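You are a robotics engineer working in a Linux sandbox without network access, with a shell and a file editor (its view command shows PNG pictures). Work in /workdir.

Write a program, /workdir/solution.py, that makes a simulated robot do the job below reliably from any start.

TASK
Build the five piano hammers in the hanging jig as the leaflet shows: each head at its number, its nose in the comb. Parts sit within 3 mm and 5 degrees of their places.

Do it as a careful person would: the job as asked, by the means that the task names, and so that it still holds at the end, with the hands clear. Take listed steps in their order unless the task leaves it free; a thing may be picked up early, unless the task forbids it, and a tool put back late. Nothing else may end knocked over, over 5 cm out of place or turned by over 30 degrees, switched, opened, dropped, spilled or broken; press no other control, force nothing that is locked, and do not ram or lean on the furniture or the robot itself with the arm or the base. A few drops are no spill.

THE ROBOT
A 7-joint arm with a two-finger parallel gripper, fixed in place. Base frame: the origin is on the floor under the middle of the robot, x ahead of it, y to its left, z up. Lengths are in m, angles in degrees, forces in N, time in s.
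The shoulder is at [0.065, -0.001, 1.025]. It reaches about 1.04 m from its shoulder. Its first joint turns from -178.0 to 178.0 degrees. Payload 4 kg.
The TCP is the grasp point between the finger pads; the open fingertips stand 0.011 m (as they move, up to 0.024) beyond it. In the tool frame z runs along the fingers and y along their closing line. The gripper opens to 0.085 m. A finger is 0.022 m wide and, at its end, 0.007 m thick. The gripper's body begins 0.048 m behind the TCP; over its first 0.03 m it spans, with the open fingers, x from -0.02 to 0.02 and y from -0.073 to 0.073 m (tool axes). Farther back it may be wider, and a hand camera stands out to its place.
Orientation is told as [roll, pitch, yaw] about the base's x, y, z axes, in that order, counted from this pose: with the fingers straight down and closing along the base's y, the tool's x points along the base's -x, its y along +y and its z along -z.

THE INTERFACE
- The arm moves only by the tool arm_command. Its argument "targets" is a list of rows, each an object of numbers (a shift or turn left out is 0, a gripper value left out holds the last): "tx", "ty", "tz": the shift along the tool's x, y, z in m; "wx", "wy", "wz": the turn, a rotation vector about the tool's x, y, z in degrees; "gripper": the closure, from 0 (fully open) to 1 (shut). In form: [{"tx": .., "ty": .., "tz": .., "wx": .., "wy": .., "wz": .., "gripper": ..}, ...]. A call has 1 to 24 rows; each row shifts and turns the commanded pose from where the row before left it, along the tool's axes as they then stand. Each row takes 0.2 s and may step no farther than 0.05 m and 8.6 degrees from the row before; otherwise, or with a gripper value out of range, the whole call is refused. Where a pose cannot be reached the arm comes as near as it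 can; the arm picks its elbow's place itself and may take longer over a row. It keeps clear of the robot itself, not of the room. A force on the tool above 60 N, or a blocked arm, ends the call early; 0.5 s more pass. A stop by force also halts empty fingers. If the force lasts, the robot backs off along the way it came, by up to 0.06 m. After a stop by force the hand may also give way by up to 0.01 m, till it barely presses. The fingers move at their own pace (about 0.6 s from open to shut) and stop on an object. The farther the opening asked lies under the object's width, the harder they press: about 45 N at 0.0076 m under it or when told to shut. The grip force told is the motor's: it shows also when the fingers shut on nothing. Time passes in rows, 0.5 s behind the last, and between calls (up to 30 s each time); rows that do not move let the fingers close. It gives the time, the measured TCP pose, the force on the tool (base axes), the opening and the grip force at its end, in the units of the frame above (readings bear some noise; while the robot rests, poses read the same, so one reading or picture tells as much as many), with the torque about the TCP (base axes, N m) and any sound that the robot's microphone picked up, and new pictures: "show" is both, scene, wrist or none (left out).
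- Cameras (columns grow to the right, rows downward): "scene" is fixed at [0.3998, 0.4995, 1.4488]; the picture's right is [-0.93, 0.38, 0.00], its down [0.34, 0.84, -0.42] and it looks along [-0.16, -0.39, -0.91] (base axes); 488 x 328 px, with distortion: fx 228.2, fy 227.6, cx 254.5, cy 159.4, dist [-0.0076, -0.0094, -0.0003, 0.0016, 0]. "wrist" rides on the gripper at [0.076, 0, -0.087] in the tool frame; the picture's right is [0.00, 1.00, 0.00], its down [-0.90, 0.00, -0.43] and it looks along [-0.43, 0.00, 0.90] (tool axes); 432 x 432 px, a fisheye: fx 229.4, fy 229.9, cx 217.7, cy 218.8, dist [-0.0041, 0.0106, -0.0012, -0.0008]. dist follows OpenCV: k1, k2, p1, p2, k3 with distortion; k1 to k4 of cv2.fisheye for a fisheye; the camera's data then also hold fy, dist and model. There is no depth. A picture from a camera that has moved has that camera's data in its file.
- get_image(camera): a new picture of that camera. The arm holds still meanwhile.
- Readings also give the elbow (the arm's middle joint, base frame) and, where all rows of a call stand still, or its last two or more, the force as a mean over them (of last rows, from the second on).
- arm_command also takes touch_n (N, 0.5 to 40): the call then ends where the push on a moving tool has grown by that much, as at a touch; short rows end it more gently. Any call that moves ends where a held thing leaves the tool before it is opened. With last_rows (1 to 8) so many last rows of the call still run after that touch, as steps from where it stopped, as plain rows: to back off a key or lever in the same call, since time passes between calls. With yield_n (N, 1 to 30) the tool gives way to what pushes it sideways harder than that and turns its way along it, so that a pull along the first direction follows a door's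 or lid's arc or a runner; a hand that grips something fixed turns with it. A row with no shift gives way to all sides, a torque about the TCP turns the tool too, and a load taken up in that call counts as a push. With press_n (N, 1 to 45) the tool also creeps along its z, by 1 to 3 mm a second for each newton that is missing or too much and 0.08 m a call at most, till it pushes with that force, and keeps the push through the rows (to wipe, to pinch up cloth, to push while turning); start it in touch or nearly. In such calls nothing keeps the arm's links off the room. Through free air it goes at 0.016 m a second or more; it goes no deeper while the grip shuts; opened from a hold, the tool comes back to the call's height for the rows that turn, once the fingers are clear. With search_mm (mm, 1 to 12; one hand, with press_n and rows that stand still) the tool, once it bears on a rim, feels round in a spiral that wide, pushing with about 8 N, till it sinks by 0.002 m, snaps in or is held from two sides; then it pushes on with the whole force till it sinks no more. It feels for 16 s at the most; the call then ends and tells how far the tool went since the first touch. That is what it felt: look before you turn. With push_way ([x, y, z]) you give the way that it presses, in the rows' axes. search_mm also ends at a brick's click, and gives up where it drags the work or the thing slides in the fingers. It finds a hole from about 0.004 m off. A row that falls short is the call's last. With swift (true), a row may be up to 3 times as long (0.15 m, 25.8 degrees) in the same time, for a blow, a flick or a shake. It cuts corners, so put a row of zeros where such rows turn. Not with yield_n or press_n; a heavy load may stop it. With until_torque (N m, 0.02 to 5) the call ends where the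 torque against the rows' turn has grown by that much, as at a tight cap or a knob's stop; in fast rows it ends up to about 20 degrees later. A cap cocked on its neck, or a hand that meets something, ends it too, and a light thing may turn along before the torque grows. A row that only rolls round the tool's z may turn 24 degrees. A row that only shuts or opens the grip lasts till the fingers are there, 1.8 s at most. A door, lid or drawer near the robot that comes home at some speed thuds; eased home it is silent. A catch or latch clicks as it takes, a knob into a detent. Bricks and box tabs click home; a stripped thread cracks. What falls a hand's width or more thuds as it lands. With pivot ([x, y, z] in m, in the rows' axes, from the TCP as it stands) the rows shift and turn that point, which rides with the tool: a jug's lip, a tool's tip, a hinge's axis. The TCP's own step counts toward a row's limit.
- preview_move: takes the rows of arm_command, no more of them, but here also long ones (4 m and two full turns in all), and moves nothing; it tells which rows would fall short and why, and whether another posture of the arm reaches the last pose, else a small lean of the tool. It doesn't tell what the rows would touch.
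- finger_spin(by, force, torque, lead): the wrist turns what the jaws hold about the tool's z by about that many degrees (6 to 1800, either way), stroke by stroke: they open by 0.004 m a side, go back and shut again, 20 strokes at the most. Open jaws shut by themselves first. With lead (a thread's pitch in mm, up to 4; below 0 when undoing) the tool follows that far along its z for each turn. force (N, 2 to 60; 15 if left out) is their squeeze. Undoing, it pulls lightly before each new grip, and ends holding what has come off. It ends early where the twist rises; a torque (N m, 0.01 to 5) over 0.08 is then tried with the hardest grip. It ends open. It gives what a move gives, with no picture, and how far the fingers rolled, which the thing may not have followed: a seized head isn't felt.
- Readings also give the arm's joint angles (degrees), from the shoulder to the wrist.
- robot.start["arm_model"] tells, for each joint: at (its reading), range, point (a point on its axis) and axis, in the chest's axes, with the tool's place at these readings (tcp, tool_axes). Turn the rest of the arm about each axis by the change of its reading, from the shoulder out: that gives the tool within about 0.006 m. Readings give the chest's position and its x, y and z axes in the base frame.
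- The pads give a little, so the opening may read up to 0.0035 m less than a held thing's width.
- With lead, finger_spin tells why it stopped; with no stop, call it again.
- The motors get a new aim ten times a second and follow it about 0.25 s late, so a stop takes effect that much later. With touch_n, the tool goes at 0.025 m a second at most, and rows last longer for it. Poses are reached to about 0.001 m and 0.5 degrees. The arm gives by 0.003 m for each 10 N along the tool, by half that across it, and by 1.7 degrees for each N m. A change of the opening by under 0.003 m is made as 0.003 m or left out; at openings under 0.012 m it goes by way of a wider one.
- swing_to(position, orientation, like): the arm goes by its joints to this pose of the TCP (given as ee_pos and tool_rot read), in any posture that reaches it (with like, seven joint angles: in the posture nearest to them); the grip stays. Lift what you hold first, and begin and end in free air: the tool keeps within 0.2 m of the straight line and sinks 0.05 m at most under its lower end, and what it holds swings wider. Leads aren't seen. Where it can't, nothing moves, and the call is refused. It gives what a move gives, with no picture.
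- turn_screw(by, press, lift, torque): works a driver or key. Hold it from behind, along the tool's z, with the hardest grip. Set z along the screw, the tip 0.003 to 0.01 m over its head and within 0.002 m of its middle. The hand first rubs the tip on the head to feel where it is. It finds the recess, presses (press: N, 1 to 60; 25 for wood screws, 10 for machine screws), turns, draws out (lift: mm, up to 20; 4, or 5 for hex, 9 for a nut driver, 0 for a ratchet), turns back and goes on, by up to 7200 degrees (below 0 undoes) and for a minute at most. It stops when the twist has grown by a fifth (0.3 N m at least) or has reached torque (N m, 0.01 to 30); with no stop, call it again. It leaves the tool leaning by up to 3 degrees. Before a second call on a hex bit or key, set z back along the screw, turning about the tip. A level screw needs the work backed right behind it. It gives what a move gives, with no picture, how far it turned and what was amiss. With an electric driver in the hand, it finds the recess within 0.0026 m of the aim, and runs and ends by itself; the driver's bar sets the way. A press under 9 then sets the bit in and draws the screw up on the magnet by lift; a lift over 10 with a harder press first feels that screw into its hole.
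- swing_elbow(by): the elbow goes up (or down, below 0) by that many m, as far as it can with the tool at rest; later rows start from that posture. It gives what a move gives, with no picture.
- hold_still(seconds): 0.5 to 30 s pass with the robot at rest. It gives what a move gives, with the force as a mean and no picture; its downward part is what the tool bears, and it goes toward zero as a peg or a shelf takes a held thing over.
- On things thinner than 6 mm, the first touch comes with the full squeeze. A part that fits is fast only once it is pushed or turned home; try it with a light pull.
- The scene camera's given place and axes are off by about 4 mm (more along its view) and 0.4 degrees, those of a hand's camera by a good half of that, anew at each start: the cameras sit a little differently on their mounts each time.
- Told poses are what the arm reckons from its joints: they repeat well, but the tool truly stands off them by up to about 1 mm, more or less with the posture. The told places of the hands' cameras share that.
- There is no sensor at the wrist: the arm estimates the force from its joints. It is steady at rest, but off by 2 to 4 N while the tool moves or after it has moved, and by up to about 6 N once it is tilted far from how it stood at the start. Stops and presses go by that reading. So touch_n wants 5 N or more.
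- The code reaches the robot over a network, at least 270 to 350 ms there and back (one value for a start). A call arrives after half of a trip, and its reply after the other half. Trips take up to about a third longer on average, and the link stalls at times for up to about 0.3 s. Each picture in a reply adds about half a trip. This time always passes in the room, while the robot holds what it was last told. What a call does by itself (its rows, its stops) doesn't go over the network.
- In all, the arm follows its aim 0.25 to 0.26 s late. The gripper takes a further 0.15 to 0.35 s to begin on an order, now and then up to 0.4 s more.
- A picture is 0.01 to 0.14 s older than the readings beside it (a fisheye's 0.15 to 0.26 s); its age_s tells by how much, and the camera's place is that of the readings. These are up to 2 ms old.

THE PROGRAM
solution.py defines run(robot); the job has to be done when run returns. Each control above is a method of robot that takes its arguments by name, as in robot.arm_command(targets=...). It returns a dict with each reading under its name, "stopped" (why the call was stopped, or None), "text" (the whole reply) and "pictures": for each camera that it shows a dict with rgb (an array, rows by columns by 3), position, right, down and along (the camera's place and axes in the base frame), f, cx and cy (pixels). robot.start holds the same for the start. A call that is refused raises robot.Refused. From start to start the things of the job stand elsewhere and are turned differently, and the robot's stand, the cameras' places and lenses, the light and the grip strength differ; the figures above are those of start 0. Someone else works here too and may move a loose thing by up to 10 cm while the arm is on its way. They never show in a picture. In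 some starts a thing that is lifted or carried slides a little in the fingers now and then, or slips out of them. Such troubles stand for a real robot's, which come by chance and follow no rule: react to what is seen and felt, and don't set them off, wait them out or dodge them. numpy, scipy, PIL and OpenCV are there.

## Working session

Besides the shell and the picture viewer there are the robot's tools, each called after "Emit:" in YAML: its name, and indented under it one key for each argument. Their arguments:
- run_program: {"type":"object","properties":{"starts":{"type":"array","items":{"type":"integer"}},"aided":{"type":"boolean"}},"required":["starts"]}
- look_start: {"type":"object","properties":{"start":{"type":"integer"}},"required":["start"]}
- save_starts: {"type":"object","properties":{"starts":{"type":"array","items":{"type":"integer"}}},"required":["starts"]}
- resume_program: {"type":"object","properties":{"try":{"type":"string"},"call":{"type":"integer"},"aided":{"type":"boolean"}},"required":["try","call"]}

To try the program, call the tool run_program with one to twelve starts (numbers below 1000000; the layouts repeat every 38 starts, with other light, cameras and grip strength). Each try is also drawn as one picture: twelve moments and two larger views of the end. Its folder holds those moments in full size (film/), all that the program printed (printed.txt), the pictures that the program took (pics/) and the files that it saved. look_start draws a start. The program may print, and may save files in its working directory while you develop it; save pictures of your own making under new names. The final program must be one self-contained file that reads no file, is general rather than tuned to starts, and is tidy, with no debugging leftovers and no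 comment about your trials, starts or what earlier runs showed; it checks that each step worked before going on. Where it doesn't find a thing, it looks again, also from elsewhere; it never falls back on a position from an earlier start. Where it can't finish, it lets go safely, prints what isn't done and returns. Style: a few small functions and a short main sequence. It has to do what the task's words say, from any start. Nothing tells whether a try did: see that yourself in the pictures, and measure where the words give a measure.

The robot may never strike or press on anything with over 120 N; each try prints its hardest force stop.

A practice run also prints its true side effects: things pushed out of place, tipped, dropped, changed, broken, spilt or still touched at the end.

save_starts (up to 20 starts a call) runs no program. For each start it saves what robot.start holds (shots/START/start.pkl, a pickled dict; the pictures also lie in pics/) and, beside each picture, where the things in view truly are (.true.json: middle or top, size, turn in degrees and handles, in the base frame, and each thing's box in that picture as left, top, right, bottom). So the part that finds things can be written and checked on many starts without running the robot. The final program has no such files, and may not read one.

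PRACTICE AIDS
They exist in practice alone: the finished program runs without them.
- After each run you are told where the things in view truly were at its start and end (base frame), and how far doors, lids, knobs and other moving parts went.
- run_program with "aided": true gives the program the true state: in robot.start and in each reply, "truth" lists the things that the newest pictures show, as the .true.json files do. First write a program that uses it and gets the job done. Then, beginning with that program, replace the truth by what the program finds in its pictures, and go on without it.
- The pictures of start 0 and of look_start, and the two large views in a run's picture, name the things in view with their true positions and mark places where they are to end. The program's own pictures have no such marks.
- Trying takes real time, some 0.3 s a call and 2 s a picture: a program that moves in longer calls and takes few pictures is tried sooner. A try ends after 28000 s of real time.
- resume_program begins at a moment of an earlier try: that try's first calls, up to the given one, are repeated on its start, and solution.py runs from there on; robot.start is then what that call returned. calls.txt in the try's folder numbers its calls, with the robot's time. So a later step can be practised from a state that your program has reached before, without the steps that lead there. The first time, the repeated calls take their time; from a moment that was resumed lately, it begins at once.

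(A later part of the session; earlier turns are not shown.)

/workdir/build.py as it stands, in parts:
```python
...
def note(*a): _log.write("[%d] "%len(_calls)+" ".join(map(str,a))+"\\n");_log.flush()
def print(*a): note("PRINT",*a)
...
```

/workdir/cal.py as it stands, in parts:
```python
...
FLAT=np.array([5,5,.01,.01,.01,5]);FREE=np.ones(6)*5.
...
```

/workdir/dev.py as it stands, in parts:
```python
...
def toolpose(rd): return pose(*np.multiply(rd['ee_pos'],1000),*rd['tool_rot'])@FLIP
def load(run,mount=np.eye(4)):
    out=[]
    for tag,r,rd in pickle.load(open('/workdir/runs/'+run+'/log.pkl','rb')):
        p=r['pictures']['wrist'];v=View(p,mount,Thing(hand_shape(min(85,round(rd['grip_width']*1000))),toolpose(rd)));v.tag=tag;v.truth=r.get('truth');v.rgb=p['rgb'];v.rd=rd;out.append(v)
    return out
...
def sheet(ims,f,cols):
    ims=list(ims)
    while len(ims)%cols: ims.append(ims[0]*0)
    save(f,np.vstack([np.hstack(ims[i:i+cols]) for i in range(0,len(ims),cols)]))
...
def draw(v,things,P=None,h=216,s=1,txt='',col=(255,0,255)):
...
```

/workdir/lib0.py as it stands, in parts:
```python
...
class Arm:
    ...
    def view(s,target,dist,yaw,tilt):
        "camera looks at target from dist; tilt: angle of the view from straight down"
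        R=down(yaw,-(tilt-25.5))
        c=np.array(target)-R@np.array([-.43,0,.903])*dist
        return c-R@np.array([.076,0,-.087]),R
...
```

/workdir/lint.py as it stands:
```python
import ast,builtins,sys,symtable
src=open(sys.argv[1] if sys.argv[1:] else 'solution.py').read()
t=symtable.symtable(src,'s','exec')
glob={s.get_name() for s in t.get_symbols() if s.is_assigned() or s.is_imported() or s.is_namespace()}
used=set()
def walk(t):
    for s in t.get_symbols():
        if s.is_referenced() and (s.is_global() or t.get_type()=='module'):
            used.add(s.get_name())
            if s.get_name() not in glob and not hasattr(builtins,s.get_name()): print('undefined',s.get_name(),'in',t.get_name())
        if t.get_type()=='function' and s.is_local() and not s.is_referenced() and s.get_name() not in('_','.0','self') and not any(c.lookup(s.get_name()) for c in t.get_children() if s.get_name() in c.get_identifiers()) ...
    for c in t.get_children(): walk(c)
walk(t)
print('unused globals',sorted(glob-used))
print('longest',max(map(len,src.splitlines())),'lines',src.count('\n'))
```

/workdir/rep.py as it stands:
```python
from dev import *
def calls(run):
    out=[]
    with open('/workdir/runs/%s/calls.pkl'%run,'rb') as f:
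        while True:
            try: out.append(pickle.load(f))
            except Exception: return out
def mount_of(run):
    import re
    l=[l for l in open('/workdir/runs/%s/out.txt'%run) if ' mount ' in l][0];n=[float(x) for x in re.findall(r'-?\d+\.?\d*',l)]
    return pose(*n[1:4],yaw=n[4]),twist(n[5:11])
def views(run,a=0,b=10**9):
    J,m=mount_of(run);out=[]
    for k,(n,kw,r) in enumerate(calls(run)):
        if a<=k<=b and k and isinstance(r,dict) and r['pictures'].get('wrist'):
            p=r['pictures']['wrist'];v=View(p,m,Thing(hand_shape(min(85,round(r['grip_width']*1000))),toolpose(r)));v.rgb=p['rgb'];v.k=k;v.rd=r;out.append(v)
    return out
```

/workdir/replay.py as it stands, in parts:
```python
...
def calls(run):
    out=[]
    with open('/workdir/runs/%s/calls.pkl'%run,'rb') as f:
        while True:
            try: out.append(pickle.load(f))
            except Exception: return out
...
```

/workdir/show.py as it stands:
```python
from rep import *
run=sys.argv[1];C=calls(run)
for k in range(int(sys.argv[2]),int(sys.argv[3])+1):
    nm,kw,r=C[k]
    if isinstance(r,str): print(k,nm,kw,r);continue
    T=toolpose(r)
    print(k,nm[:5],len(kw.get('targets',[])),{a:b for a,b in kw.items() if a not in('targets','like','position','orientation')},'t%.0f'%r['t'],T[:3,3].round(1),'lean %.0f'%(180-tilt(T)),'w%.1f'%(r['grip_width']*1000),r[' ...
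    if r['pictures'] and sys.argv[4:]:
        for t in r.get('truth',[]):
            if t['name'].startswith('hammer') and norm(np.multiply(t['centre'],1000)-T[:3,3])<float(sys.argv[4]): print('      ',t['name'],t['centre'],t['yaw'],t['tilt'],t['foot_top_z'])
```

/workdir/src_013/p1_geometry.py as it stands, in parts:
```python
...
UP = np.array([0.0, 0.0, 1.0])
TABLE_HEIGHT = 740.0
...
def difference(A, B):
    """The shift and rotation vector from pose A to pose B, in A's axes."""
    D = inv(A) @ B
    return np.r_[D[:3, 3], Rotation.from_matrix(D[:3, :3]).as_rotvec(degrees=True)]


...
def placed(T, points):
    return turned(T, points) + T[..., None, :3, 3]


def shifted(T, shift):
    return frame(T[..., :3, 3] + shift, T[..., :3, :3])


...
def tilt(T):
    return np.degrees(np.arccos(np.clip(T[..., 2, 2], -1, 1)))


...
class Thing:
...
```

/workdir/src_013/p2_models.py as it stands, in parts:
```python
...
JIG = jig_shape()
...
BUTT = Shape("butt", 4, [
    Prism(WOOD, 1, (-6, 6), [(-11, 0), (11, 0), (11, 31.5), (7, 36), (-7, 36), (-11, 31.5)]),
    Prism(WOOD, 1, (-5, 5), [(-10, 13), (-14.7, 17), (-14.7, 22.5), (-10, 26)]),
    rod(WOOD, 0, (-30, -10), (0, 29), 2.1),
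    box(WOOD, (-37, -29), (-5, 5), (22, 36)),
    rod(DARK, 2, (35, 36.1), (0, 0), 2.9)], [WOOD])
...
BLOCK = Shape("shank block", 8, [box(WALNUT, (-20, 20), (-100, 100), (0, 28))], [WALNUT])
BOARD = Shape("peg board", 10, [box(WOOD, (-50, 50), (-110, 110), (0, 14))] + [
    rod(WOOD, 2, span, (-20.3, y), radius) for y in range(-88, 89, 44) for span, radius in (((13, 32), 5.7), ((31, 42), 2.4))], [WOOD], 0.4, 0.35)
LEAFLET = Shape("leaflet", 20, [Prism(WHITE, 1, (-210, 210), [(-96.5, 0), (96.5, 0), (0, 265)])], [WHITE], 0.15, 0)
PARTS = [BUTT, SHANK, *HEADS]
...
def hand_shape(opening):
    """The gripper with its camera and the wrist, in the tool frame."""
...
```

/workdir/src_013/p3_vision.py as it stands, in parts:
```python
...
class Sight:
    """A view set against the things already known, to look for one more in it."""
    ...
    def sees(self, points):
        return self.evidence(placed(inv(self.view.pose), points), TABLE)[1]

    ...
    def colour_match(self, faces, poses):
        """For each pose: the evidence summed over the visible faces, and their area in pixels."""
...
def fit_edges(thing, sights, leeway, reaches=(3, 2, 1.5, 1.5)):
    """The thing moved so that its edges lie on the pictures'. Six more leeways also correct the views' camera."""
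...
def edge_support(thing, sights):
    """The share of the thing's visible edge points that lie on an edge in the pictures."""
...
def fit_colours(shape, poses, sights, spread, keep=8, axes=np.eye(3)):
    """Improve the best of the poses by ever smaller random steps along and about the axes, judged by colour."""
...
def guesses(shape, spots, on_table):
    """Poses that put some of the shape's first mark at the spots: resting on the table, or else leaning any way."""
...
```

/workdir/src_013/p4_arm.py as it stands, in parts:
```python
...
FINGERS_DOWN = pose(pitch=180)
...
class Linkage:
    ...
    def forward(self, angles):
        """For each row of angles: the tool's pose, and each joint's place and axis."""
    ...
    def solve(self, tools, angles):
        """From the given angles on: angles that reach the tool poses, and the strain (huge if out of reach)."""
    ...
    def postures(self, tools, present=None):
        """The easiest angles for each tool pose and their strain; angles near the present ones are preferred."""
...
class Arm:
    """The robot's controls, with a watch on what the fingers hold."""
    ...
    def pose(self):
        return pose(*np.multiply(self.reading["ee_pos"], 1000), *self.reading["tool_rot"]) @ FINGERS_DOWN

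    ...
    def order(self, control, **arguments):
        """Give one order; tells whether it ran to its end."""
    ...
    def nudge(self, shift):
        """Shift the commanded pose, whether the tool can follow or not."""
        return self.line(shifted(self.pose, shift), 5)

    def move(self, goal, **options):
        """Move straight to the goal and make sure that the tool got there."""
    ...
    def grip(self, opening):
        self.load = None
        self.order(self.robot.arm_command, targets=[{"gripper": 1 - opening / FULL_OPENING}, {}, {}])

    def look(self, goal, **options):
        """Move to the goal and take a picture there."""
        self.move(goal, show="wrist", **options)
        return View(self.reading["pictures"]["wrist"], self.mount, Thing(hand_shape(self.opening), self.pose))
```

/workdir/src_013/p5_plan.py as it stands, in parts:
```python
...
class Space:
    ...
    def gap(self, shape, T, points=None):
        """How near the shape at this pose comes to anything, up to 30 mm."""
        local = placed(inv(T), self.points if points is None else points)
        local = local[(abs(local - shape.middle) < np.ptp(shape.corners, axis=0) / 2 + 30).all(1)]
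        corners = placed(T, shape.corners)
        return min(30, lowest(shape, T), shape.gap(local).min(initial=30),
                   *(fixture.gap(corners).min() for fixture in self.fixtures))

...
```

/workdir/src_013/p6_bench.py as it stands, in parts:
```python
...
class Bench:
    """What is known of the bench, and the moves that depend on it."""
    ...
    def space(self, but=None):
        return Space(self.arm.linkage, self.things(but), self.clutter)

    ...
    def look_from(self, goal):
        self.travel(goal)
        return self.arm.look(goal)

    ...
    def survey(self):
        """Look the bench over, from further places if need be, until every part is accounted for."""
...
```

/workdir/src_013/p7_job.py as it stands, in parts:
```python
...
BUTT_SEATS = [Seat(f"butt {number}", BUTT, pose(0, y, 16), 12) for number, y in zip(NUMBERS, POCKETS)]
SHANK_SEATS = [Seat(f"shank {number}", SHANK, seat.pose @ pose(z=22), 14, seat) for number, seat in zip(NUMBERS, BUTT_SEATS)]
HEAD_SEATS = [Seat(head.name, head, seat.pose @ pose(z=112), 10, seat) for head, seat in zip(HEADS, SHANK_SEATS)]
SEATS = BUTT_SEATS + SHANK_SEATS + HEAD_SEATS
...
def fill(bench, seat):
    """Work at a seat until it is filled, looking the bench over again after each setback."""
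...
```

```bash
cd /workdir && export OMP_NUM_THREADS=1 OPENBLAS_NUM_THREADS=1; cat > state.py <<'E'
from dev import *
SH={s.name:s for s in (JIG,BLOCK,BOARD,LEAFLET,*PARTS)}
def start_of(run):
    with open('/workdir/runs/%s/calls.pkl'%run,'rb') as f: return pickle.load(f)[2]
class Dummy:
    Refused=KeyError
    def __init__(s,st): s.start=st
def bench_of(run,s):
    b=Bench(Arm(Dummy(start_of(run))));f=lambda t:Thing(SH[t[0]],t[1])
    b.jig=Thing(JIG,s['jig']);b.loose=[f(t) for t in s['loose']];b.seated={x:f(s['seated'][x.name]) for x in SEATS if x.name in s['seated']};b.clutter=s['clutter'];b.arm.load=s['load'] and f(s['load']);b.arm.reading=s['reading'];b.arm.mount=s['mount'];return b
def snaps(run): return pickle.load(open('/workdir/st/%s.pkl'%run,'rb'))
E
python - <<'E'
from state import *
import pstats
for run in ('013_start9','013_start11','013_start2'):
  for s in snaps(run):
    if s['tag']!='travel': continue
    b=bench_of(run,s);arm=b.arm;goal=s['goal'];space=b.space()
    print(run,s['k'],s['why'],s['stack'][-4:],'from',arm.pose[:3,3].round(),np.degrees(arm.angles).round(),'to',goal[:3,3].round(),'lean %.0f'%(180-tilt(goal)),'load',arm.load and arm.load.shape.name)
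    for level in range(190, 520, 75):
            ends = np.array([shifted(T, max(TABLE_HEIGHT + level - T[2, 3], 0) * UP) for T in (arm.pose, goal)])
            first, s0 = arm.linkage.solve(ends[:1], arm.angles[None])
            last, strain = arm.linkage.postures(ends[1:], arm.angles)
            angles = np.linspace(first[0], last[0], 33);tools = arm.linkage.forward(angles)[0]
            print('   ',level,s0,strain,np.degrees(last[0]).round(),min(space.gap(hand_shape(arm.opening),t) for t in tools))
pstats.Stats('st/013_start2.prof').sort_stats('cumtime').print_stats(28)
E
```

```text
013_start9 45 there is no free way for the arm ['survey', 'look_from', 'travel'] from [576.  88. 980.] [  8.  32.  -3.  75.   1.  73. 133.] to [ 706.  281. 1165.] lean 0 load None
    190 [0.] [7639.27] [ 15.  57.  66.   2. -76. 117. 139.] 30
    265 [0.] [7639.27] [ 15.  57.  66.   2. -76. 117. 139.] 30
    340 [0.] [7639.27] [ 15.  57.  66.   2. -76. 117. 139.] 30
    415 [0.] [7639.27] [ 15.  57.  66.   2. -76. 117. 139.] 30
    490 [9275.12] [14342.2] [ 14.  50.  79.   2. -91. 115. 137.] 30
013_start11 189 there is no free way for the arm ['inspect', 'come_over', 'look_from', 'travel'] from [427. 128. 955.] [  4.  12. -21. 113.  11.  47. 148.] to [584. 426. 955.] lean 10 load None
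    190 [0.27] [742.62] [ 39.  73.  26.   2. -26. 117.   6.] 29.406848620156552
    265 [0.4] [1780.2] [ 37.  72.  34.   2. -35. 117.   4.] 30
    340 [0.51] [4858.73] [ 33.  66.  48.   2. -54. 117.  -1.] 30
    415 [0.58] [29376.61] [ 43.  54.  75.   5. -73. 117.   8.] 30
    490 [0.61] [21781.28] [ 29.  49.  79.   2. -91. 117.  -6.] 30
013_start11 217 there is no free way for the arm ['inspect', 'come_over', 'look_from', 'travel'] from [299.  70. 960.] [  17.   -2.    2.  126.   -0.   56. -106.] to [584. 426. 955.] lean 10 load None
    190 [0.] [756.25] [ 39.  73.  27.   2. -26. 117.   6.] 28.676680409948403
    265 [0.] [1801.68] [ 37.  72.  34.   2. -36. 117.   4.] 30
    340 [0.] [4890.04] [ 33.  66.  48.   2. -54. 117.  -1.] 30
    415 [0.] [29415.77] [ 43.  54.  75.   5. -73. 117.   8.] 30
    490 [0.03] [21811.15] [ 29.  49.  80.   2. -91. 117.  -6.] 30
013_start2 151 there is no free way for the arm ['inspect', 'come_over', 'look_from', 'travel'] from [428. 262. 955.] [ 39.  20.  -0. 101.   8.  53. 136.] to [586. 484. 955.] lean 10 load None
    190 [0.] [570.49] [ 37.  73.  37.   2. -48. 110. -81.] 18.41704010831981
    265 [0.] [1438.77] [ 36.  70.  40.   2. -53. 114. -84.] 14.618961983998801
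    340 [0.] [4215.82] [ 31.  66.  56.   2. -75. 116. -92.] 27.15639742576292
    415 [0.] [9189.39] [ 29.  58.  73.   2. -95. 114. -95.] 30
    490 [0.01] [17447.49] [  28.   51.   84.    2. -108.  110.  -96.] 30
013_start2 237 there is no free way for the arm ['inspect', 'come_over', 'look_from', 'travel'] from [318. 120. 960.] [ 27.   3.   3. 121.  -0.  56. -45.] to [587. 484. 955.] lean 10 load None
    190 [0.] [593.77] [ 37.  73.  37.   2. -48. 111. -81.] 7.281492660502678
    265 [0.] [1475.19] [ 36.  70.  41.   2. -54. 114. -84.] 10.921755796895951
    340 [0.] [4272.02] [ 31.  65.  57.   2. -76. 116. -91.] 30
    415 [0.] [9273.31] [ 29.  58.  73.   2. -95. 114. -95.] 30
    490 [0.] [17557.12] [  28.   51.   84.    2. -108.  110.  -96.] 30
Sun Dec 27 19:34:42 2026    st/013_start2.prof

         40365544 function calls (40365392 primitive calls) in 727.075 seconds

   Ordered by: cumulative time
   List reduced from 440 to 28 due to restriction <28>

   ncalls  tottime  percall  cumtime  percall filename:lineno(function)
        1    0.012    0.012  727.075  727.075 m:1368(run)
        3    0.009    0.003  698.109  232.703 m:1052(survey)
        6    0.012    0.002  671.786  111.964 m:1069(recognise)
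     4797    0.389    0.000  518.106    0.108 {built-in method builtins.sum}
    46511   30.892    0.001  514.811    0.011 m:425(colour_match)
      229    0.857    0.004  505.681    2.208 m:512(fit_colours)
     2977    0.158    0.000  503.458    0.169 m:516(merit)
    27066    1.125    0.000  502.517    0.019 m:517(<genexpr>)
       19    0.044    0.002  465.211   24.485 m:581(find_fixture)
        3    0.017    0.006  348.333  116.111 m:1350(fill)
    47700  189.404    0.004  327.091    0.007 m:404(evidence)
       42    0.173    0.004  147.130    3.503 m:592(find_parts)
       96    0.010    0.000  126.175    1.314 m:564(fit_part)
   225139   83.436    0.000  106.126    0.000 m:332(lens)
   140722   88.167    0.001   88.167    0.001 {built-in method numpy._core._multiarray_umath.c_einsum}
   408857   36.765    0.000   78.543    0.000 m:52(placed)
      308    0.424    0.001   78.170    0.254 m:479(fit_edges)
   475849   74.038    0.000   76.612    0.000 m:48(turned)
    20009   12.775    0.001   68.156    0.003 m:449(edge_match)
    20027    7.227    0.000   43.092    0.002 m:434(outline)
   156959    0.918    0.000   35.099    0.000 m:341(project)
1430/1286    0.003    0.000   33.875    0.026 {built-in method builtins.any}
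   169504    6.957    0.000   31.925    0.000 m:344(index)
       49    0.107    0.002   30.370    0.620 m:575(poll)
     1057    2.050    0.002   30.088    0.028 m:414(votes)
      338    4.006    0.012   29.670    0.088 m:652(solve)
    10216    2.379    0.000   27.820    0.003 m:484(misses)
```

```bash
cd /workdir && export OMP_NUM_THREADS=1 OPENBLAS_NUM_THREADS=1; pkill -f "replay.py src_013 013_start(30|6|19|5|0|3) "; python - <<'E'
from rep import *
for run in ('013_start19','013_start0'):
    C=calls(run);last={}
    for k,(n,kw,r) in enumerate(C):
        if isinstance(r,dict) and r.get('truth') and r['pictures']:
            for t in r['truth']:
                if t['name'].startswith('hammer'):
                    c=t['centre'];key=(t['name'],round(c[0 if '19' in run else 1]/.042+ (0.14 if '19' in run else -.05)))
                    if abs(c[2]-{'hammer butt':.774,'hammer shank':.835,'hammer head':.888}[t['name']])<.004 and abs(c[1 if '19' in run else 0]-(-.43 if '19' in run else .48))<.04:
                        v=(c,t['tilt'],t['yaw'] if t['name']!='hammer shank' else 0,t['foot_top_z'])
                        if last.get(key,[None,None])[1]!=v: last[key]=(k,v)
    for key in sorted(last): print(run,key,last[key])
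E
grep -E "seated|fit head [0-9]+ t" runs/013_start19/out.txt | tail -10; ls start0/pics; ps aux | grep replay | cut -c1-200
```

```text
013_start19 ('hammer butt', 1) (481, ([0.036, -0.417, 0.774], 0, -180.0, [0.756, 0.792]))
013_start19 ('hammer butt', 2) (436, ([0.078, -0.417, 0.774], 0, -180.0, [0.756, 0.792]))
013_start19 ('hammer butt', 3) (131, ([0.12, -0.417, 0.774], 0, -180.0, [0.756, 0.792]))
013_start19 ('hammer butt', 4) (96, ([0.162, -0.417, 0.774], 0, -180.0, [0.756, 0.792]))
013_start19 ('hammer butt', 5) (332, ([0.204, -0.417, 0.774], 0, -180.0, [0.756, 0.792]))
013_start19 ('hammer head', 1) (640, ([0.036, -0.454, 0.888], 5, -180.0, [0.877, 0.9]))
013_start19 ('hammer head', 2) (608, ([0.078, -0.454, 0.888], 4, 180.0, [0.874, 0.903]))
013_start19 ('hammer head', 3) (577, ([0.12, -0.454, 0.888], 5, 180.0, [0.871, 0.906]))
013_start19 ('hammer head', 4) (546, ([0.162, -0.454, 0.888], 6, -180.0, [0.867, 0.909]))
013_start19 ('hammer head', 5) (515, ([0.204, -0.454, 0.888], 6, 179.0, [0.864, 0.912]))
013_start19 ('hammer shank', 1) (640, ([0.036, -0.431, 0.836], 1, 0, [0.778, 0.893]))
013_start19 ('hammer shank', 2) (608, ([0.078, -0.431, 0.835], 1, 0, [0.778, 0.893]))
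013_start19 ('hammer shank', 3) (577, ([0.12, -0.431, 0.835], 1, 0, [0.778, 0.893]))
013_start19 ('hammer shank', 4) (546, ([0.162, -0.431, 0.835], 2, 0, [0.778, 0.893]))
013_start19 ('hammer shank', 5) (515, ([0.204, -0.431, 0.835], 1, 0, [0.778, 0.893]))
013_start0 ('hammer butt', 2) (361, ([0.467, 0.086, 0.774], 0, -90.0, [0.756, 0.792]))
013_start0 ('hammer butt', 3) (248, ([0.467, 0.128, 0.774], 0, -90.0, [0.756, 0.792]))
013_start0 ('hammer butt', 4) (215, ([0.467, 0.17, 0.774], 0, -90.0, [0.756, 0.792]))
013_start0 ('hammer butt', 5) (180, ([0.467, 0.212, 0.774], 0, -90.0, [0.756, 0.792]))
013_start0 ('hammer butt', 6) (144, ([0.467, 0.254, 0.774], 0, -90.0, [0.756, 0.792]))
013_start0 ('hammer head', 6) (565, ([0.504, 0.255, 0.888], 6, -90.0, [0.864, 0.912]))
013_start0 ('hammer shank', 2) (532, ([0.48, 0.086, 0.835], 0, 0, [0.778, 0.893]))
013_start0 ('hammer shank', 3) (498, ([0.479, 0.128, 0.836], 1, 0, [0.778, 0.893]))
013_start0 ('hammer shank', 4) (464, ([0.48, 0.17, 0.835], 0, 0, [0.778, 0.893]))
013_start0 ('hammer shank', 5) (429, ([0.48, 0.212, 0.835], 0, 0, [0.778, 0.893]))
013_start0 ('hammer shank', 6) (565, ([0.481, 0.255, 0.835], 2, 0, [0.778, 0.893]))
[483] fit head 1 t 1317.3 cost 0.1 0.5 lean 3 0
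[517]   seated [ 2.5  0.3  1.1 -0.6  5.1 -0.8] 0.86
[517] fit head 22 t 1391.7 cost 1.2 1.9 lean 1 10
[548]   seated [ 2.7 -0.7  1.  -0.4  5.2  0.1] 0.82
[548] fit head 44 t 1452.4 cost 0.1 0.9 lean 3 0
[579]   seated [ 2.5 -0.1  1.1  0.1  5.2 -0.2] 0.94
[579] fit head 66 t 1513.6 cost 0.1 1.1 lean 3 0
[610]   seated [ 2.5 -0.5  1.  -0.6  3.3 -0.1] 0.90
[610] fit head 88 t 1576.0 cost 0.1 1.1 lean 3 0
[642]   seated [ 2.6 -0.7  0.5 -0.3  3.6  0. ] 0.91
000_scene.json
000_scene.png
000_wrist.json
000_wrist.png
agent     4500  0.0  0.0   4320  2632 ?        S    19:36   0:00 grep replay
```

View /workdir/runs/013_start19/film.png

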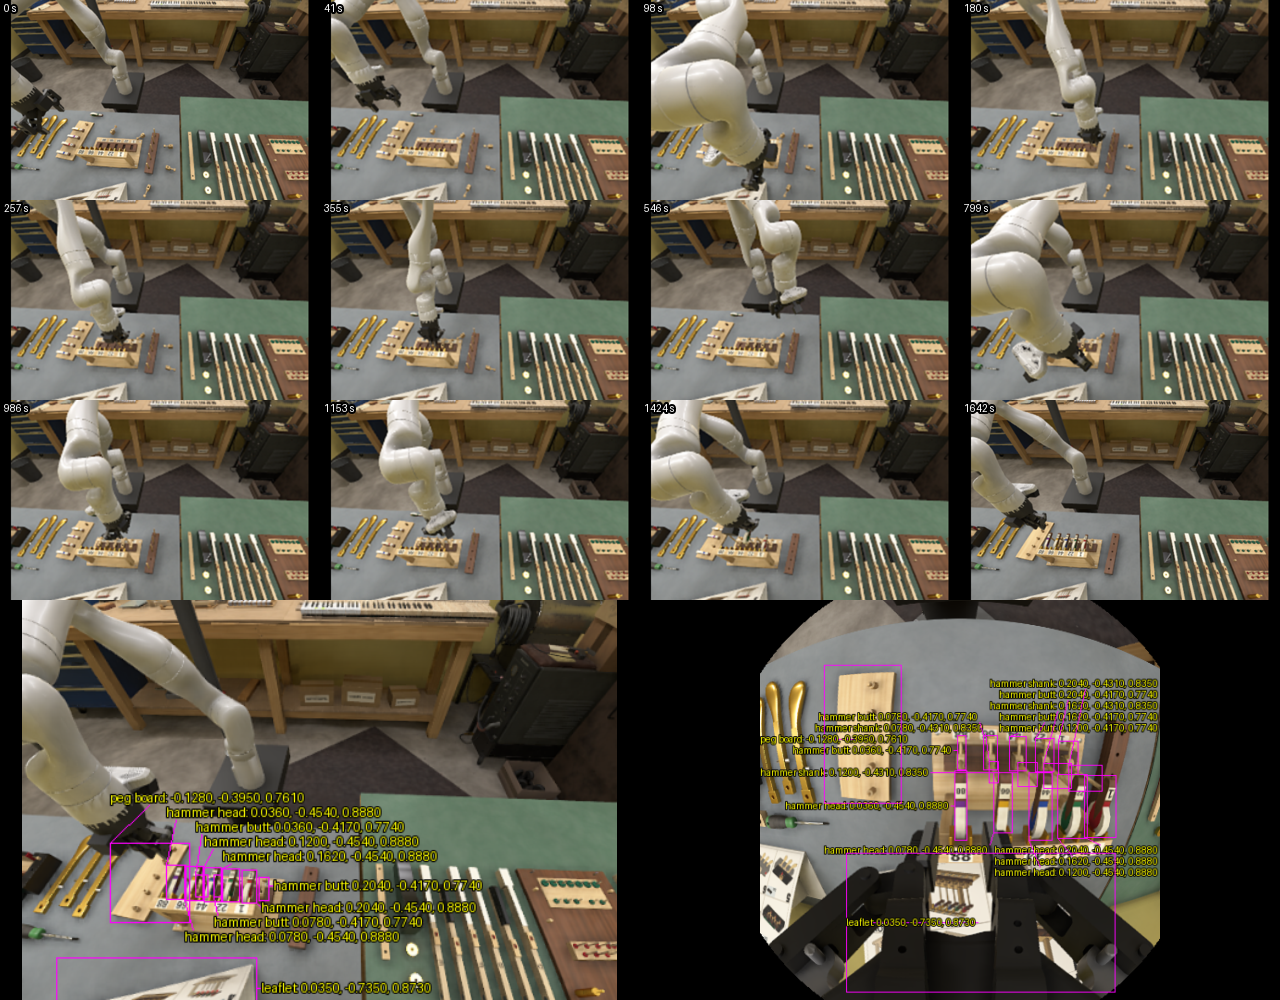

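```bash
cd /workdir && export OMP_NUM_THREADS=1 OPENBLAS_NUM_THREADS=1; python -c "
import json;d=json.load(open('shots/0/pics/000_scene.true.json'));print({k:v for k,v in d.items() if k!='things'});print(set(k for t in d['things'] for k in t))"; ls v | tr '\n' ' '; ls pics | head; python show.py 013_start19 503 517
```

```text
{'time_s': 0.0}
{'box', 'tilt', 'size', 'name', 'yaw', 'foot_top_z', 'centre'}
009_start9.txt 010_start11.txt 010_start14.txt 010_start15.txt 010_start2.txt 010_start20.txt 010_start21.txt 010_start24.txt 010_start27.txt 010_start30.txt 010_start34.txt 010_start35.txt 010_start5.txt a.png b.png c.png d.png plan.txt 503 arm_c 4 {'show': 'wrist'} t1368 [ 234.  -429.4  964. ] lean 0 w10.7 [-1.1, 0.0, -0.9] [-85  27 -26  90  13  66 147] 
504 arm_c 3 {'show': 'wrist'} t1369 [ 203.3 -430.6  963.6] lean 0 w10.7 [0.7, 1.6, -0.5] [-89  26 -25  91  12  65 151] 
505 arm_c 5 {'show': 'wrist', 'touch_n': 10} t1373 [ 204.7 -429.8  927.8] lean 0 w10.7 [0.5, 0.5, -0.2] [-88  28 -24  95  13  59 148] 
506 arm_c 2 {} t1376 [ 204.6 -429.9  921.4] lean 1 w10.7 [0.7, 1.1, -0.7] [-88  29 -24  96  14  58 148] 
507 arm_c 2 {} t1377 [ 204.6 -429.6  918.7] lean 1 w10.7 [0.4, 1.0, -0.4] [-88  29 -24  96  14  57 148] 
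508 arm_c 2 {} t1378 [ 204.7 -430.   915.3] lean 1 w10.7 [0.3, 0.8, -0.2] [-88  29 -24  97  14  57 148] 
509 arm_c 2 {} t1379 [ 204.9 -429.9  913. ] lean 1 w10.7 [0.4, 0.3, -0.2] [-88  29 -24  97  14  56 148] 
510 arm_c 2 {} t1381 [ 204.7 -429.8  909.9] lean 1 w10.7 [0.4, 0.7, -0.1] [-88  30 -24  97  14  56 148] 
511 arm_c 2 {} t1382 [ 204.4 -430.6  909.3] lean 1 w10.7 [-0.6, 1.1, 4.6] [-88  30 -24  97  14  55 148] 
512 arm_c 2 {} t1383 [ 204.5 -430.1  909.7] lean 1 w10.7 [-0.8, 0.8, 1.8] [-88  30 -24  97  14  56 148] 
513 arm_c 3 {} t1385 [ 204.2 -429.9  908.8] lean 1 w26.5 [-1.2, 0.5, -0.3] [-88  30 -24  97  14  56 148] 
514 arm_c 5 {} t1387 [ 204.5 -429.9  964.1] lean 1 w26.5 [-0.1, 0.3, 0.5] [-88  26 -25  92  12  64 150] 
515 arm_c 3 {'show': 'wrist'} t1388 [ 173.8 -429.6  963.8] lean 1 w26.5 [1.1, 2.0, -0.4] [-92  24 -25  94  11  64 154] 
516 arm_c 4 {'show': 'wrist'} t1390 [ 234.5 -430.4  963.1] lean 1 w26.5 [0.2, -0.3, -0.6] [-84  27 -25  90  12  65 146] 
517 arm_c 3 {'show': 'wrist'} t1392 [ 204.2 -430.3  964.8] lean 1 w26.5 [0.4, 0.9, -0.1] [-88  26 -25  92  12  64 150] 
```

View /workdir/start0/pics/000_scene.png

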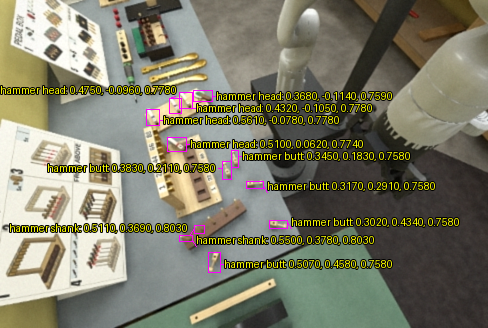

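```bash
cd /workdir && export OMP_NUM_THREADS=1 OPENBLAS_NUM_THREADS=1; pkill -f replay.py; sleep 1; pkill -f replay.py; sleep 1; pkill -f replay.py; sleep 1; pkill -f replay.py; cat > mkres.py <<'E'
"""mkres.py run: prints source that restores the arm model, jig and mount of a run"""
from rep import *
from state import start_of
run=sys.argv[1];st=start_of(run);J,m=mount_of(run)
print('''
def restored(robot):
    robot.start={**%r,**robot.start}
    robot.start["arm_model"]=%r
    bench=Bench(Arm(robot));bench.jig=Thing(JIG,np.array(%r));bench.arm.mount=np.array(%r)
    return bench
def tell(bench,tag,near=70):
    r=bench.arm.reading;J=inv(bench.jig.pose);me=placed(J,bench.arm.pose[None,:3,3])[0]
    for t in r.get("truth",[]):
        c=placed(J,np.array([t["centre"]])*1000)[0]
        if t["name"].startswith("hammer") and abs(c[1]-me[1])<near: note("TRUE",tag,t["name"],c.round(1),t["tilt"],t["yaw"],t["foot_top_z"])
'''%({k:st[k] for k in('chest position','chest axes')},st['arm_model'],J.tolist(),m.tolist()))
E
python mkres.py 013_start19 > x1.py; cat >> x1.py <<'E'
def hard(arm,n):
    for k in range(n):
        arm.nudge(-2*UP);note("  hard",k,arm.pose[2,3].round(1),arm.reading["wrist_force"],[l for l in arm.reading["text"].splitlines() if "sound" in l.lower() or "click" in l.lower()])
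    arm.order(arm.robot.hold_still,seconds=4);note(arm.reading["text"])
    arm.nudge((2*n-.3)*UP)
def run(robot):
    bench=restored(robot);arm=bench.arm
    for s in BUTT_SEATS+SHANK_SEATS: bench.seated[s]=Thing(s.shape,bench.jig.pose@s.pose)
    board=Thing(BOARD,bench.jig.pose@pose(-35,-248,0,yaw=84))
    arm.move(shifted(arm.pose,60*UP))
    bench.survey()
    # firm push on shank 1
    tool=bench.jig.pose@pose(0,84,38+104+16.4)@FINGERS_DOWN
    arm.grip(20);bench.look_from(shifted(tool,55*UP));tell(bench,"before",20)
    arm.move(shifted(tool,20*UP));arm.move(tool,step=10);arm.grip(0);hard(arm,8);arm.grip(20);arm.look(shifted(tool,55*UP));tell(bench,"pushed",20)
    old=globals()["press"]
    def press(a,travel,give=3):
        s=old(a,travel,give);hard(a,8);return s
    globals()["press"]=press
    fill(bench,HEAD_SEATS[0]);tell(bench,"head",20)
    globals()["press"]=old
    arm.grip(85)
    for x,z,p in ((60,300,-45),(100,260,-50)):
        bench.look_from(bench.jig.pose@pose(x,-60,z,0,p,0)@FINGERS_DOWN)
E
cp -r src src_new; python build.py x1.py; python lint.py | grep undefined
```

```text
(no output)
```

Emit:
resume_program:
  try: "013_start19"
  call: 483
  aided: true

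```text
start 19: the program ran to its end; ended at 1592 s after 99 calls; force stops 0; side effects: none; picture: runs/014_start19/film.png
truly, at the start (base frame, m): hammer butt middle [0.397, -0.414, 0.758], turned -85.0 degrees; hammer shank middle [0.322, -0.364, 0.803], turned 175.0 degrees; hammer head middle [-0.134, -0.439, 0.778], turned 84.0 degrees; hammer butt middle [0.312, -0.611, 0.758], turned -21.0 degrees; hammer shank middle [0.319, -0.403, 0.803], turned 175.0 degrees; hammer head middle [-0.072, -0.236, 0.754], turned 93.0 degrees; hammer butt middle [0.412, -0.519, 0.758], turned 75.0 degrees; hammer shank middle [0.315, -0.443, 0.803], turned 175.0 degrees; hammer head middle [-0.138, -0.482, 0.778], turned 84.0 degrees; hammer butt middle [0.076, -0.335, 0.758], turned 159.0 degrees; hammer shank middle [0.312, -0.483, 0.803], turned 175.0 degrees; hammer head middle [-0.125, -0.351, 0.778], turned 84.0 degrees; hammer butt middle [0.241, -0.368, 0.758], turned -46.0 degrees; hammer head middle [-0.129, -0.395, 0.778], turned 84.0 degrees; peg board middle [-0.128, -0.395, 0.761], turned 174.0 degrees; leaflet middle [0.035, -0.735, 0.873], turned -163.0 degrees
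truly, at the end (base frame, m): hammer butt middle [0.12, -0.417, 0.774], turned -180.0 degrees; hammer shank middle [0.036, -0.43, 0.835], turned 91.0 degrees; hammer head middle [0.204, -0.454, 0.888], turned 179.0 degrees; hammer shank middle [0.078, -0.43, 0.835], turned 30.0 degrees; hammer head middle [-0.072, -0.236, 0.754], turned 93.0 degrees; hammer butt middle [0.078, -0.417, 0.774], turned -180.0 degrees; hammer shank middle [0.162, -0.43, 0.835], turned 31.0 degrees; hammer head middle [-0.138, -0.483, 0.778], turned 84.0 degrees; hammer butt middle [0.204, -0.417, 0.774], turned 180.0 degrees; hammer butt middle [0.036, -0.417, 0.774], turned -180.0 degrees; hammer shank middle [0.12, -0.43, 0.835], turned 30.0 degrees; leaflet middle [0.035, -0.735, 0.873], turned -163.0 degrees; peg board middle [-0.127, -0.395, 0.761], turned 174.0 degrees; shank block middle [0.316, -0.446, 0.754], turned 175.0 degrees; soft pedal middle [-0.275, -0.391, 0.748], turned 180.0 degrees
```

```bash
cd /workdir; grep -vE "^\[[0-9]*\]    (fit|unmoved)|found" runs/014_start19/out.txt | cut -c1-200; python - <<'E'
from rep import *
C=calls('014_start19');ims=[r['pictures']['wrist']['rgb'] for n,k,r in C[1:] if isinstance(r,dict) and r['pictures']][-2:]
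sheet([cv2.resize(im[::-1,::-1][0:330,40:392],None,fx=2.2,fy=2.2,interpolation=cv2.INTER_CUBIC) for im in ims],'a.png',2)
E
```

```text
[30]   board 0.67 flipped 0.52
[34] TRUE before hammer butt [-13.4  84.1  34. ] 0 -180.0 [0.756, 0.792]
[34] TRUE before hammer shank [-0.4 84.1 95. ] 0 120.0 [0.778, 0.893]
[38]   hard 0 898.9 [0.8, -0.1, 3.9] []
[39]   hard 1 898.9 [0.4, 0.7, 7.9] []
[40]   hard 2 898.7 [0.2, 0.5, 11.4] []
[41]   hard 3 896.5 [0.5, -0.3, 9.2] []
[42]   hard 4 896.0 [-0.1, 0.3, 11.7] []
[43]   hard 5 892.5 [-0.6, 0.0, 9.7] []
[44]   hard 6 892.5 [-0.2, 0.7, 13.7] []
[45]   hard 7 890.5 [-0.8, 0.6, 13.7] []
[46] t: 1490.7
ee_pos: [0.2048, -0.433, 0.8905]
tool_rot: [-0.1, -0.6, -90.2]
wrist_force: [-0.8, 0.6, 13.6]
mean force: [-0.77, 0.55, 13.57]
ft_torque: [-0.15, 0.08, -0.08]
grip_width: 0.0055
grip_force: 31.2
joint angles: [-87.7, 31.7, -24.2, 97.9, 16.0, 53.3, 147.0]
elbow: [0.0629, -0.2189, 1.384]
chest position: [-0.0001, 0.0003, 1.0249]
chest axes: [[1.0, 0.0, 0.0001], [0.0, 1.0, -0.0002], [-0.0001, 0.0002, 1.0]]
[49] TRUE pushed hammer butt [-13.4  84.1  34. ] 0 180.0 [0.756, 0.792]
[49] TRUE pushed hammer shank [-0.4 84.1 95. ] 0 118.0 [0.778, 0.893]
[49] fit head 1 t 1496.0 cost 0.1 0.5 lean 3 0
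[57]   inspect [-0.7  0.2  1.1 -0.4 -0.1  0.3] low 19.4
[60]   at [-0.1 -0.2  0.4 -0.3 -0.1  0.3]
[61]   gripped 0.0107 force [0.7, 1.3, 0.3]
[68]   load [ 0.1  0.3  0.1 -0.   0.6  0. ] 0.74 alt [-6.  -0.1  8.  -0.   6.   0.2] 0.59
[68]   jig [ 0.28 -0.29 -0.18  0.   -0.    0.07] 0.78
[68]   under [-0.09  0.44  0.16 -0.13 -0.2  -0.07] mouth [-0.48  0.7   0.16] 0.66
[69]   load [ 0.1  0.2  0.1 -0.   0.4 -0.1] 0.82 alt [-1.3  0.3  2.1 -0.   1.8 -0. ] 0.80
[69]   jig [ 0.27 -0.24 -0.09  0.   -0.    0.06] 0.78
[69]   under [-0.02  0.73  0.06  0.02 -0.24 -0.06] mouth [-0.49  0.69  0.05] 0.69
[70]   at [-0.3  0.3 -0.   0.4  0.1 -0. ]
[71]    press 3 behind -0.7 [ 203.5 -429.6] [0.2, -0.4, -0.5] 
[72]    press 6 behind -0.2 [ 203.6 -429.9] [-1.0, 0.2, -0.4] 
[73]    press 9 behind 0.1 [ 204.  -429.3] [-0.5, 0.6, -0.4] 
[74]    press 12.956898518244543 behind 1.3 [ 204.  -429.5] [-1.0, 0.7, 2.5] 
[75]    press 15.956898518244543 behind 3.7 [ 204.4 -430.3] [-0.5, 0.8, 6.4] 
[77]   hard 0 910.3 [-0.6, 1.0, 5.2] []
[78]   hard 1 910.0 [-0.8, 1.2, 8.7] []
[79]   hard 2 909.9 [-1.0, 1.2, 10.5] []
[80]   hard 3 909.7 [-0.7, 1.3, 14.0] []
[81]   hard 4 909.6 [-1.0, 2.2, 17.6] []
[82]   hard 5 909.4 [-1.3, 3.3, 21.5] []
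[83]   hard 6 909.2 [-1.6, 4.3, 25.2] []
[84]   hard 7 909.0 [-2.0, 5.5, 28.9] []
[85] t: 1563.1
ee_pos: [0.2055, -0.4311, 0.909]
tool_rot: [0.6, -1.8, -90.7]
wrist_force: [-1.9, 5.4, 29.0]
mean force: [-1.92, 5.39, 28.93]
ft_torque: [-0.13, -0.09, -0.13]
grip_width: 0.0107
grip_force: 34.2
joint angles: [-87.4, 29.0, -23.2, 98.1, 13.9, 53.8, 148.2]
elbow: [0.063, -0.202, 1.3938]
chest position: [-0.0002, 0.0006, 1.0249]
chest axes: [[1.0, 0.0, 0.0002], [0.0, 1.0, -0.0005], [-0.0002, 0.0005, 1.0]]
[86]   short 0.7
[91]   seated [ 3.   0.1  0.1 -0.   5.2 -1. ] 0.87
[91] TRUE head hammer head [ 23.6  84.1 148. ] 6 179.0 [0.864, 0.912]
[91] TRUE head hammer butt [-13.4  84.1  34. ] 0 180.0 [0.756, 0.792]
[91] TRUE head hammer shank [ 0.6 84.1 95. ] 2 118.0 [0.778, 0.893]
[99] END cpu 42
```

View /workdir/v/a.png

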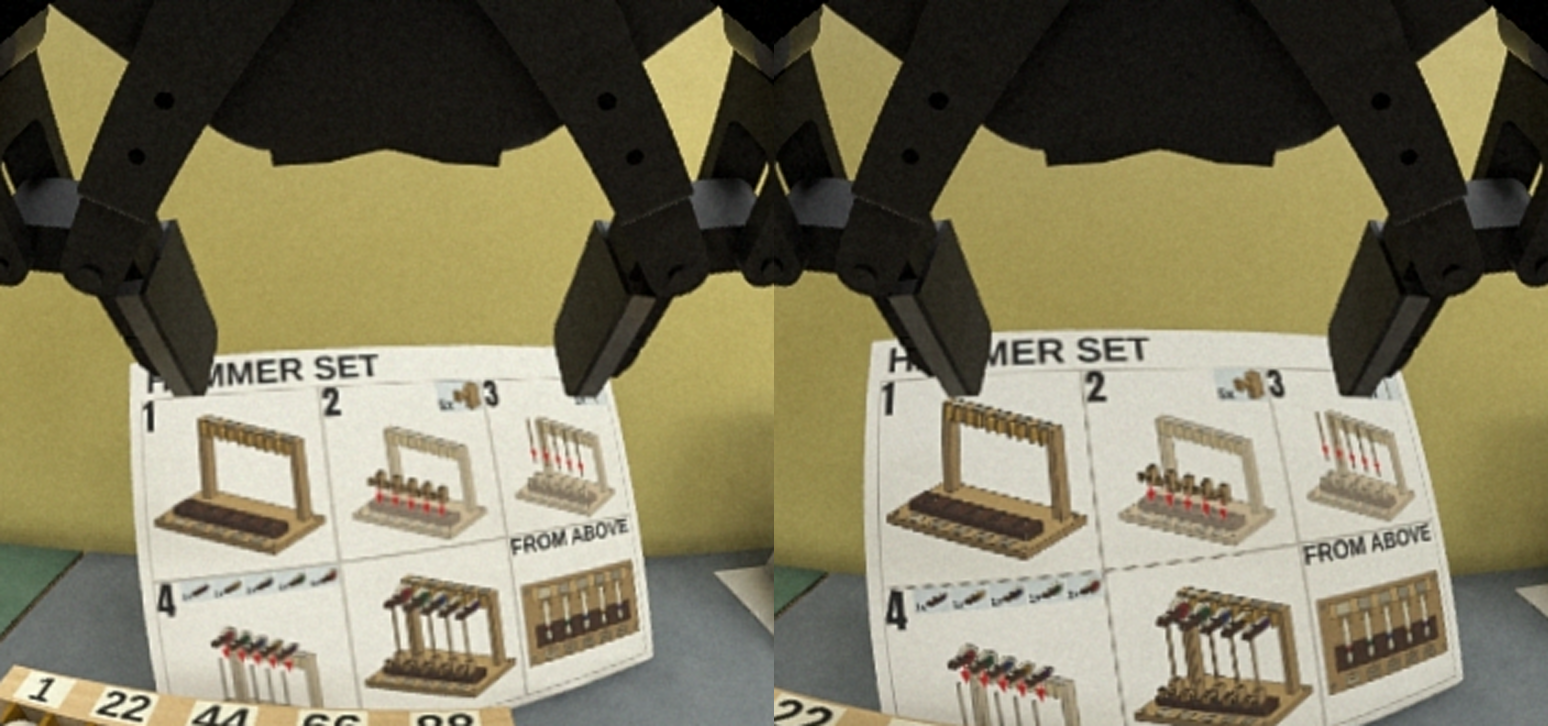

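```bash
cd /workdir && export OMP_NUM_THREADS=1 OPENBLAS_NUM_THREADS=1; python - <<'E'
from rep import *
from cal import tthing
for run,c,yaw in (('013_start2',(418,355,758),46),('013_start19',(241,-368,758),-46)):
    J,m=mount_of(run);V=views(run,0,31)[-11:];S=[Sight(v,[Thing(JIG,J)]) for v in V]
    t=Thing(BUTT,pose(*c,yaw=yaw+90)@pose(13,0,-18));spot=t.pose[:3,3]+22*UP
    near=sorted([s for s in S if s.sees(spot[None])[0]],key=lambda s:norm(s.view.pose[:3,3]-spot))[:4]
    f=fit_edges(t,near,FLAT);mer=lambda t:sum(s.colour_match(BUTT.faces,t.pose) for s in near)
    print('true',difference(t.pose,f.pose),edge_support(f,near),mer(f))
    for k in range(5):
        t0=time.time();b=fit_colours(BUTT,guesses(BUTT,np.tile(spot,(1000,1)),True),near,(5,5,0,0,0,15));e=fit_edges(b,near,FLAT)
        print(difference(f.pose,b.pose).round(),mer(b),edge_support(e,near),time.time()-t0)
    for k in range(3):
        G=guesses(BUTT,np.tile(spot,(1000,1)),True);b=fit_colours(BUTT,G[tilt(G)<1],near,(5,5,0,0,0,15));e=fit_edges(b,near,FLAT)
        print('upright',difference(f.pose,b.pose).round(),mer(b),edge_support(e,near))
E
```

```text
true [-0.05 -0.4  -0.   -0.   -0.    0.11] 0.8144329896907216 [ 946.81 1440.43]
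[-24.  -1.  11.  -2.  90.   2.] [1278.51 1628.4 ] 0.41975308641975306 0.7561676502227783
[-24.   1.  11.   1.  90.  -1.] [1272.74 1634.76] 0.41492537313432837 0.738184928894043
[-24.   1.  11.   1.  90.  -1.] [1273.75 1635.36] 0.4281437125748503 0.730201244354248
[-24.   1.  11.   1.  90.  -1.] [1273.9  1634.45] 0.40718562874251496 0.7668781280517578
[-23.   0.  11.   0.  90.  -0.] [1275.37 1639.26] 0.44744744744744747 0.8588945865631104
upright [ 0. -1.  0.  0.  0. -1.] [ 992.23 1449.48] 0.8221649484536082
upright [-0. -1.  0.  0.  0. -1.] [ 989.76 1448.51] 0.8273195876288659
upright [-0. -1.  0.  0.  0. -1.] [ 991.92 1448.52] 0.8144329896907216
true [-0.58 -0.08  0.   -0.    0.    0.38] 0.8726790450928382 [1057.51 1426.17]
[-24.  -1.  11.  -2.  90.   2.] [1305.73 1633.13] 0.47058823529411764 0.8151605129241943
[-24.  -2.  11.  -2.  90.   2.] [1302.99 1626.02] 0.5 0.7721121311187744
[-24.  -2.  11.  -2.  90.   2.] [1304.76 1630.14] 0.5133531157270029 0.4723856449127197
[-24.  -2.  11.  -2.  90.   2.] [1307.65 1631.04] 0.48787878787878786 0.5621066093444824
[-24.  -2.  11.  -2.  90.   2.] [1304.81 1628.69] 0.5263157894736842 0.47976064682006836
upright [ 0. -0. -0.  0.  0. -2.] [1071.95 1440.39] 0.8647214854111406
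upright [-0. -1. -0.  0.  0. -3.] [1071.5  1445.62] 0.8696808510638298
upright [-0.  0. -0.  0.  0. -2.] [1071.27 1437.87] 0.8673740053050398
```

```bash
cd /workdir && export OMP_NUM_THREADS=1 OPENBLAS_NUM_THREADS=1; cat > moved.py <<'E'
from rep import *
for run in sys.argv[1:]:
    C=calls(run);seen={};places=[];w=85
    for k,(nm,kw,r) in enumerate(C):
        if not isinstance(r,dict): continue
        T=toolpose(r)
        if any('gripper' in row for row in kw.get('targets',[])): places.append(T[:3,3])
        if r.get('stopped') and 'left' in r['stopped']: print(run,k,'LEFT at',T[:3,3].round(),'from',places[-1].round(),'t',r['t'],'prev',toolpose(C[k-1][2])[:3,3].round(),C[k-1][2]['t'])
        if r.get('truth') and r['pictures']:
            for t in r['truth']:
                if not (t['name'].startswith('hammer') or t['name'] in('shank block','peg board','leaflet')): continue
                c=np.multiply(t['centre'],1000);L=seen.setdefault(t['name'],[])
                if r['grip_force']>5 and norm(c-placed(T,np.array([[0,0,35.]]))[0])<55: continue
                if all(norm(c-o)>6 for o in L):
                    L.append(c)
                    if k>35 and not(places and min(norm(c-p) for p in places[-2:])<70): print(run,k,t['name'],c,t['yaw'],t['tilt'])
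E
python moved.py $(ls runs | grep 013)
python - <<'E'
from rep import *
ims=[]
for run,a,b,P in (('013_start14',409,440,(251,-402,770)),('013_start14',337,368,(251,-402,770))):
    V=views(run,a,b)[:11]
    V=sorted(V,key=lambda v:norm(v.pose[:3,3]-P))[:4]
    ims+=[draw(v,[],P,80,2,str(v.k)) for v in V]
sheet(ims,'a.png',4)
E
```

```text
013_start0 82 leaflet [825. 192. 873.] -96.0 0
013_start0 858 LEFT at [342. 183. 954.] from [330. 162. 767.] t 2393.6 prev [341. 180. 954.] 2391.2
013_start14 334 hammer shank [ 251. -402.  770.] 16.0 106
013_start14 406 hammer shank [ 333. -389.  743.] 20.0 90
013_start30 87 LEFT at [571. 448. 838.] from [649. 425. 783.] t 263.3 prev [571. 449. 839.] 262.6
013_start30 93 hammer butt [550. 514. 746.] 167.0 90
013_start30 174 LEFT at [498. 457. 957.] from [492. 503. 782.] t 609.6 prev [492. 503. 955.] 607.6
013_start37 462 hammer head [ -92. -600.  748.] 178.0 2
013_start4 353 hammer shank [290. 256. 743.] 179.0 90
013_start5 313 hammer shank [440. 231. 750.] 140.0 97
013_start5 565 LEFT at [ 532.  221. 1058.] from [541. 277. 768.] t 1495.2 prev [ 541.  276. 1080.] 1493.3
013_start5 569 hammer shank [466. 236. 749.] 46.0 83
```

View /workdir/v/a.png

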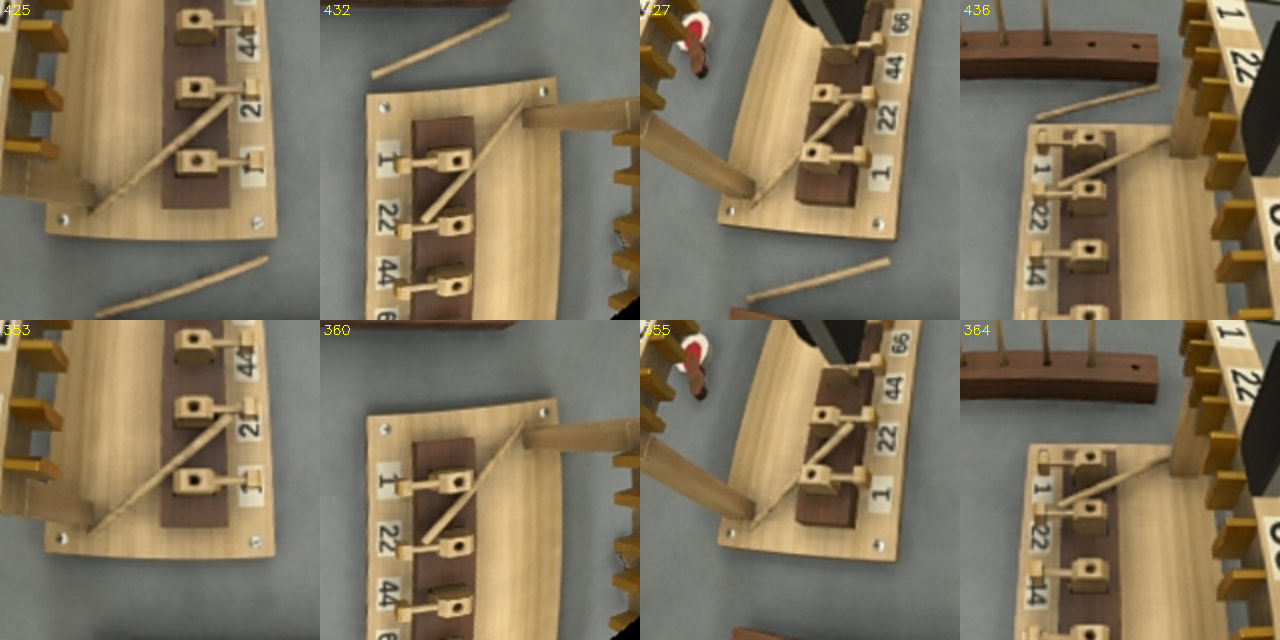

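```bash
cd /workdir && export OMP_NUM_THREADS=1 OPENBLAS_NUM_THREADS=1; python - <<'E'
from rep import *
ims=[]
for run,k in (('013_start4',284),('013_start4',287),('013_start14',297),('013_start5',303),('013_start19',50),('013_start19',504),('013_start30',494),('013_start4',736)):
    v=views(run,k,k)[0];im=v.rgb[110:350,158:278][::-1,::-1];im=cv2.resize(im,None,fx=3,fy=3,interpolation=cv2.INTER_CUBIC);cv2.putText(im,run[4:]+' %d'%k,(3,14),0,.45,(255,255,0),1);ims.append(im)
sheet(ims,'a.png',4)
E
```

```text
(no output)
```

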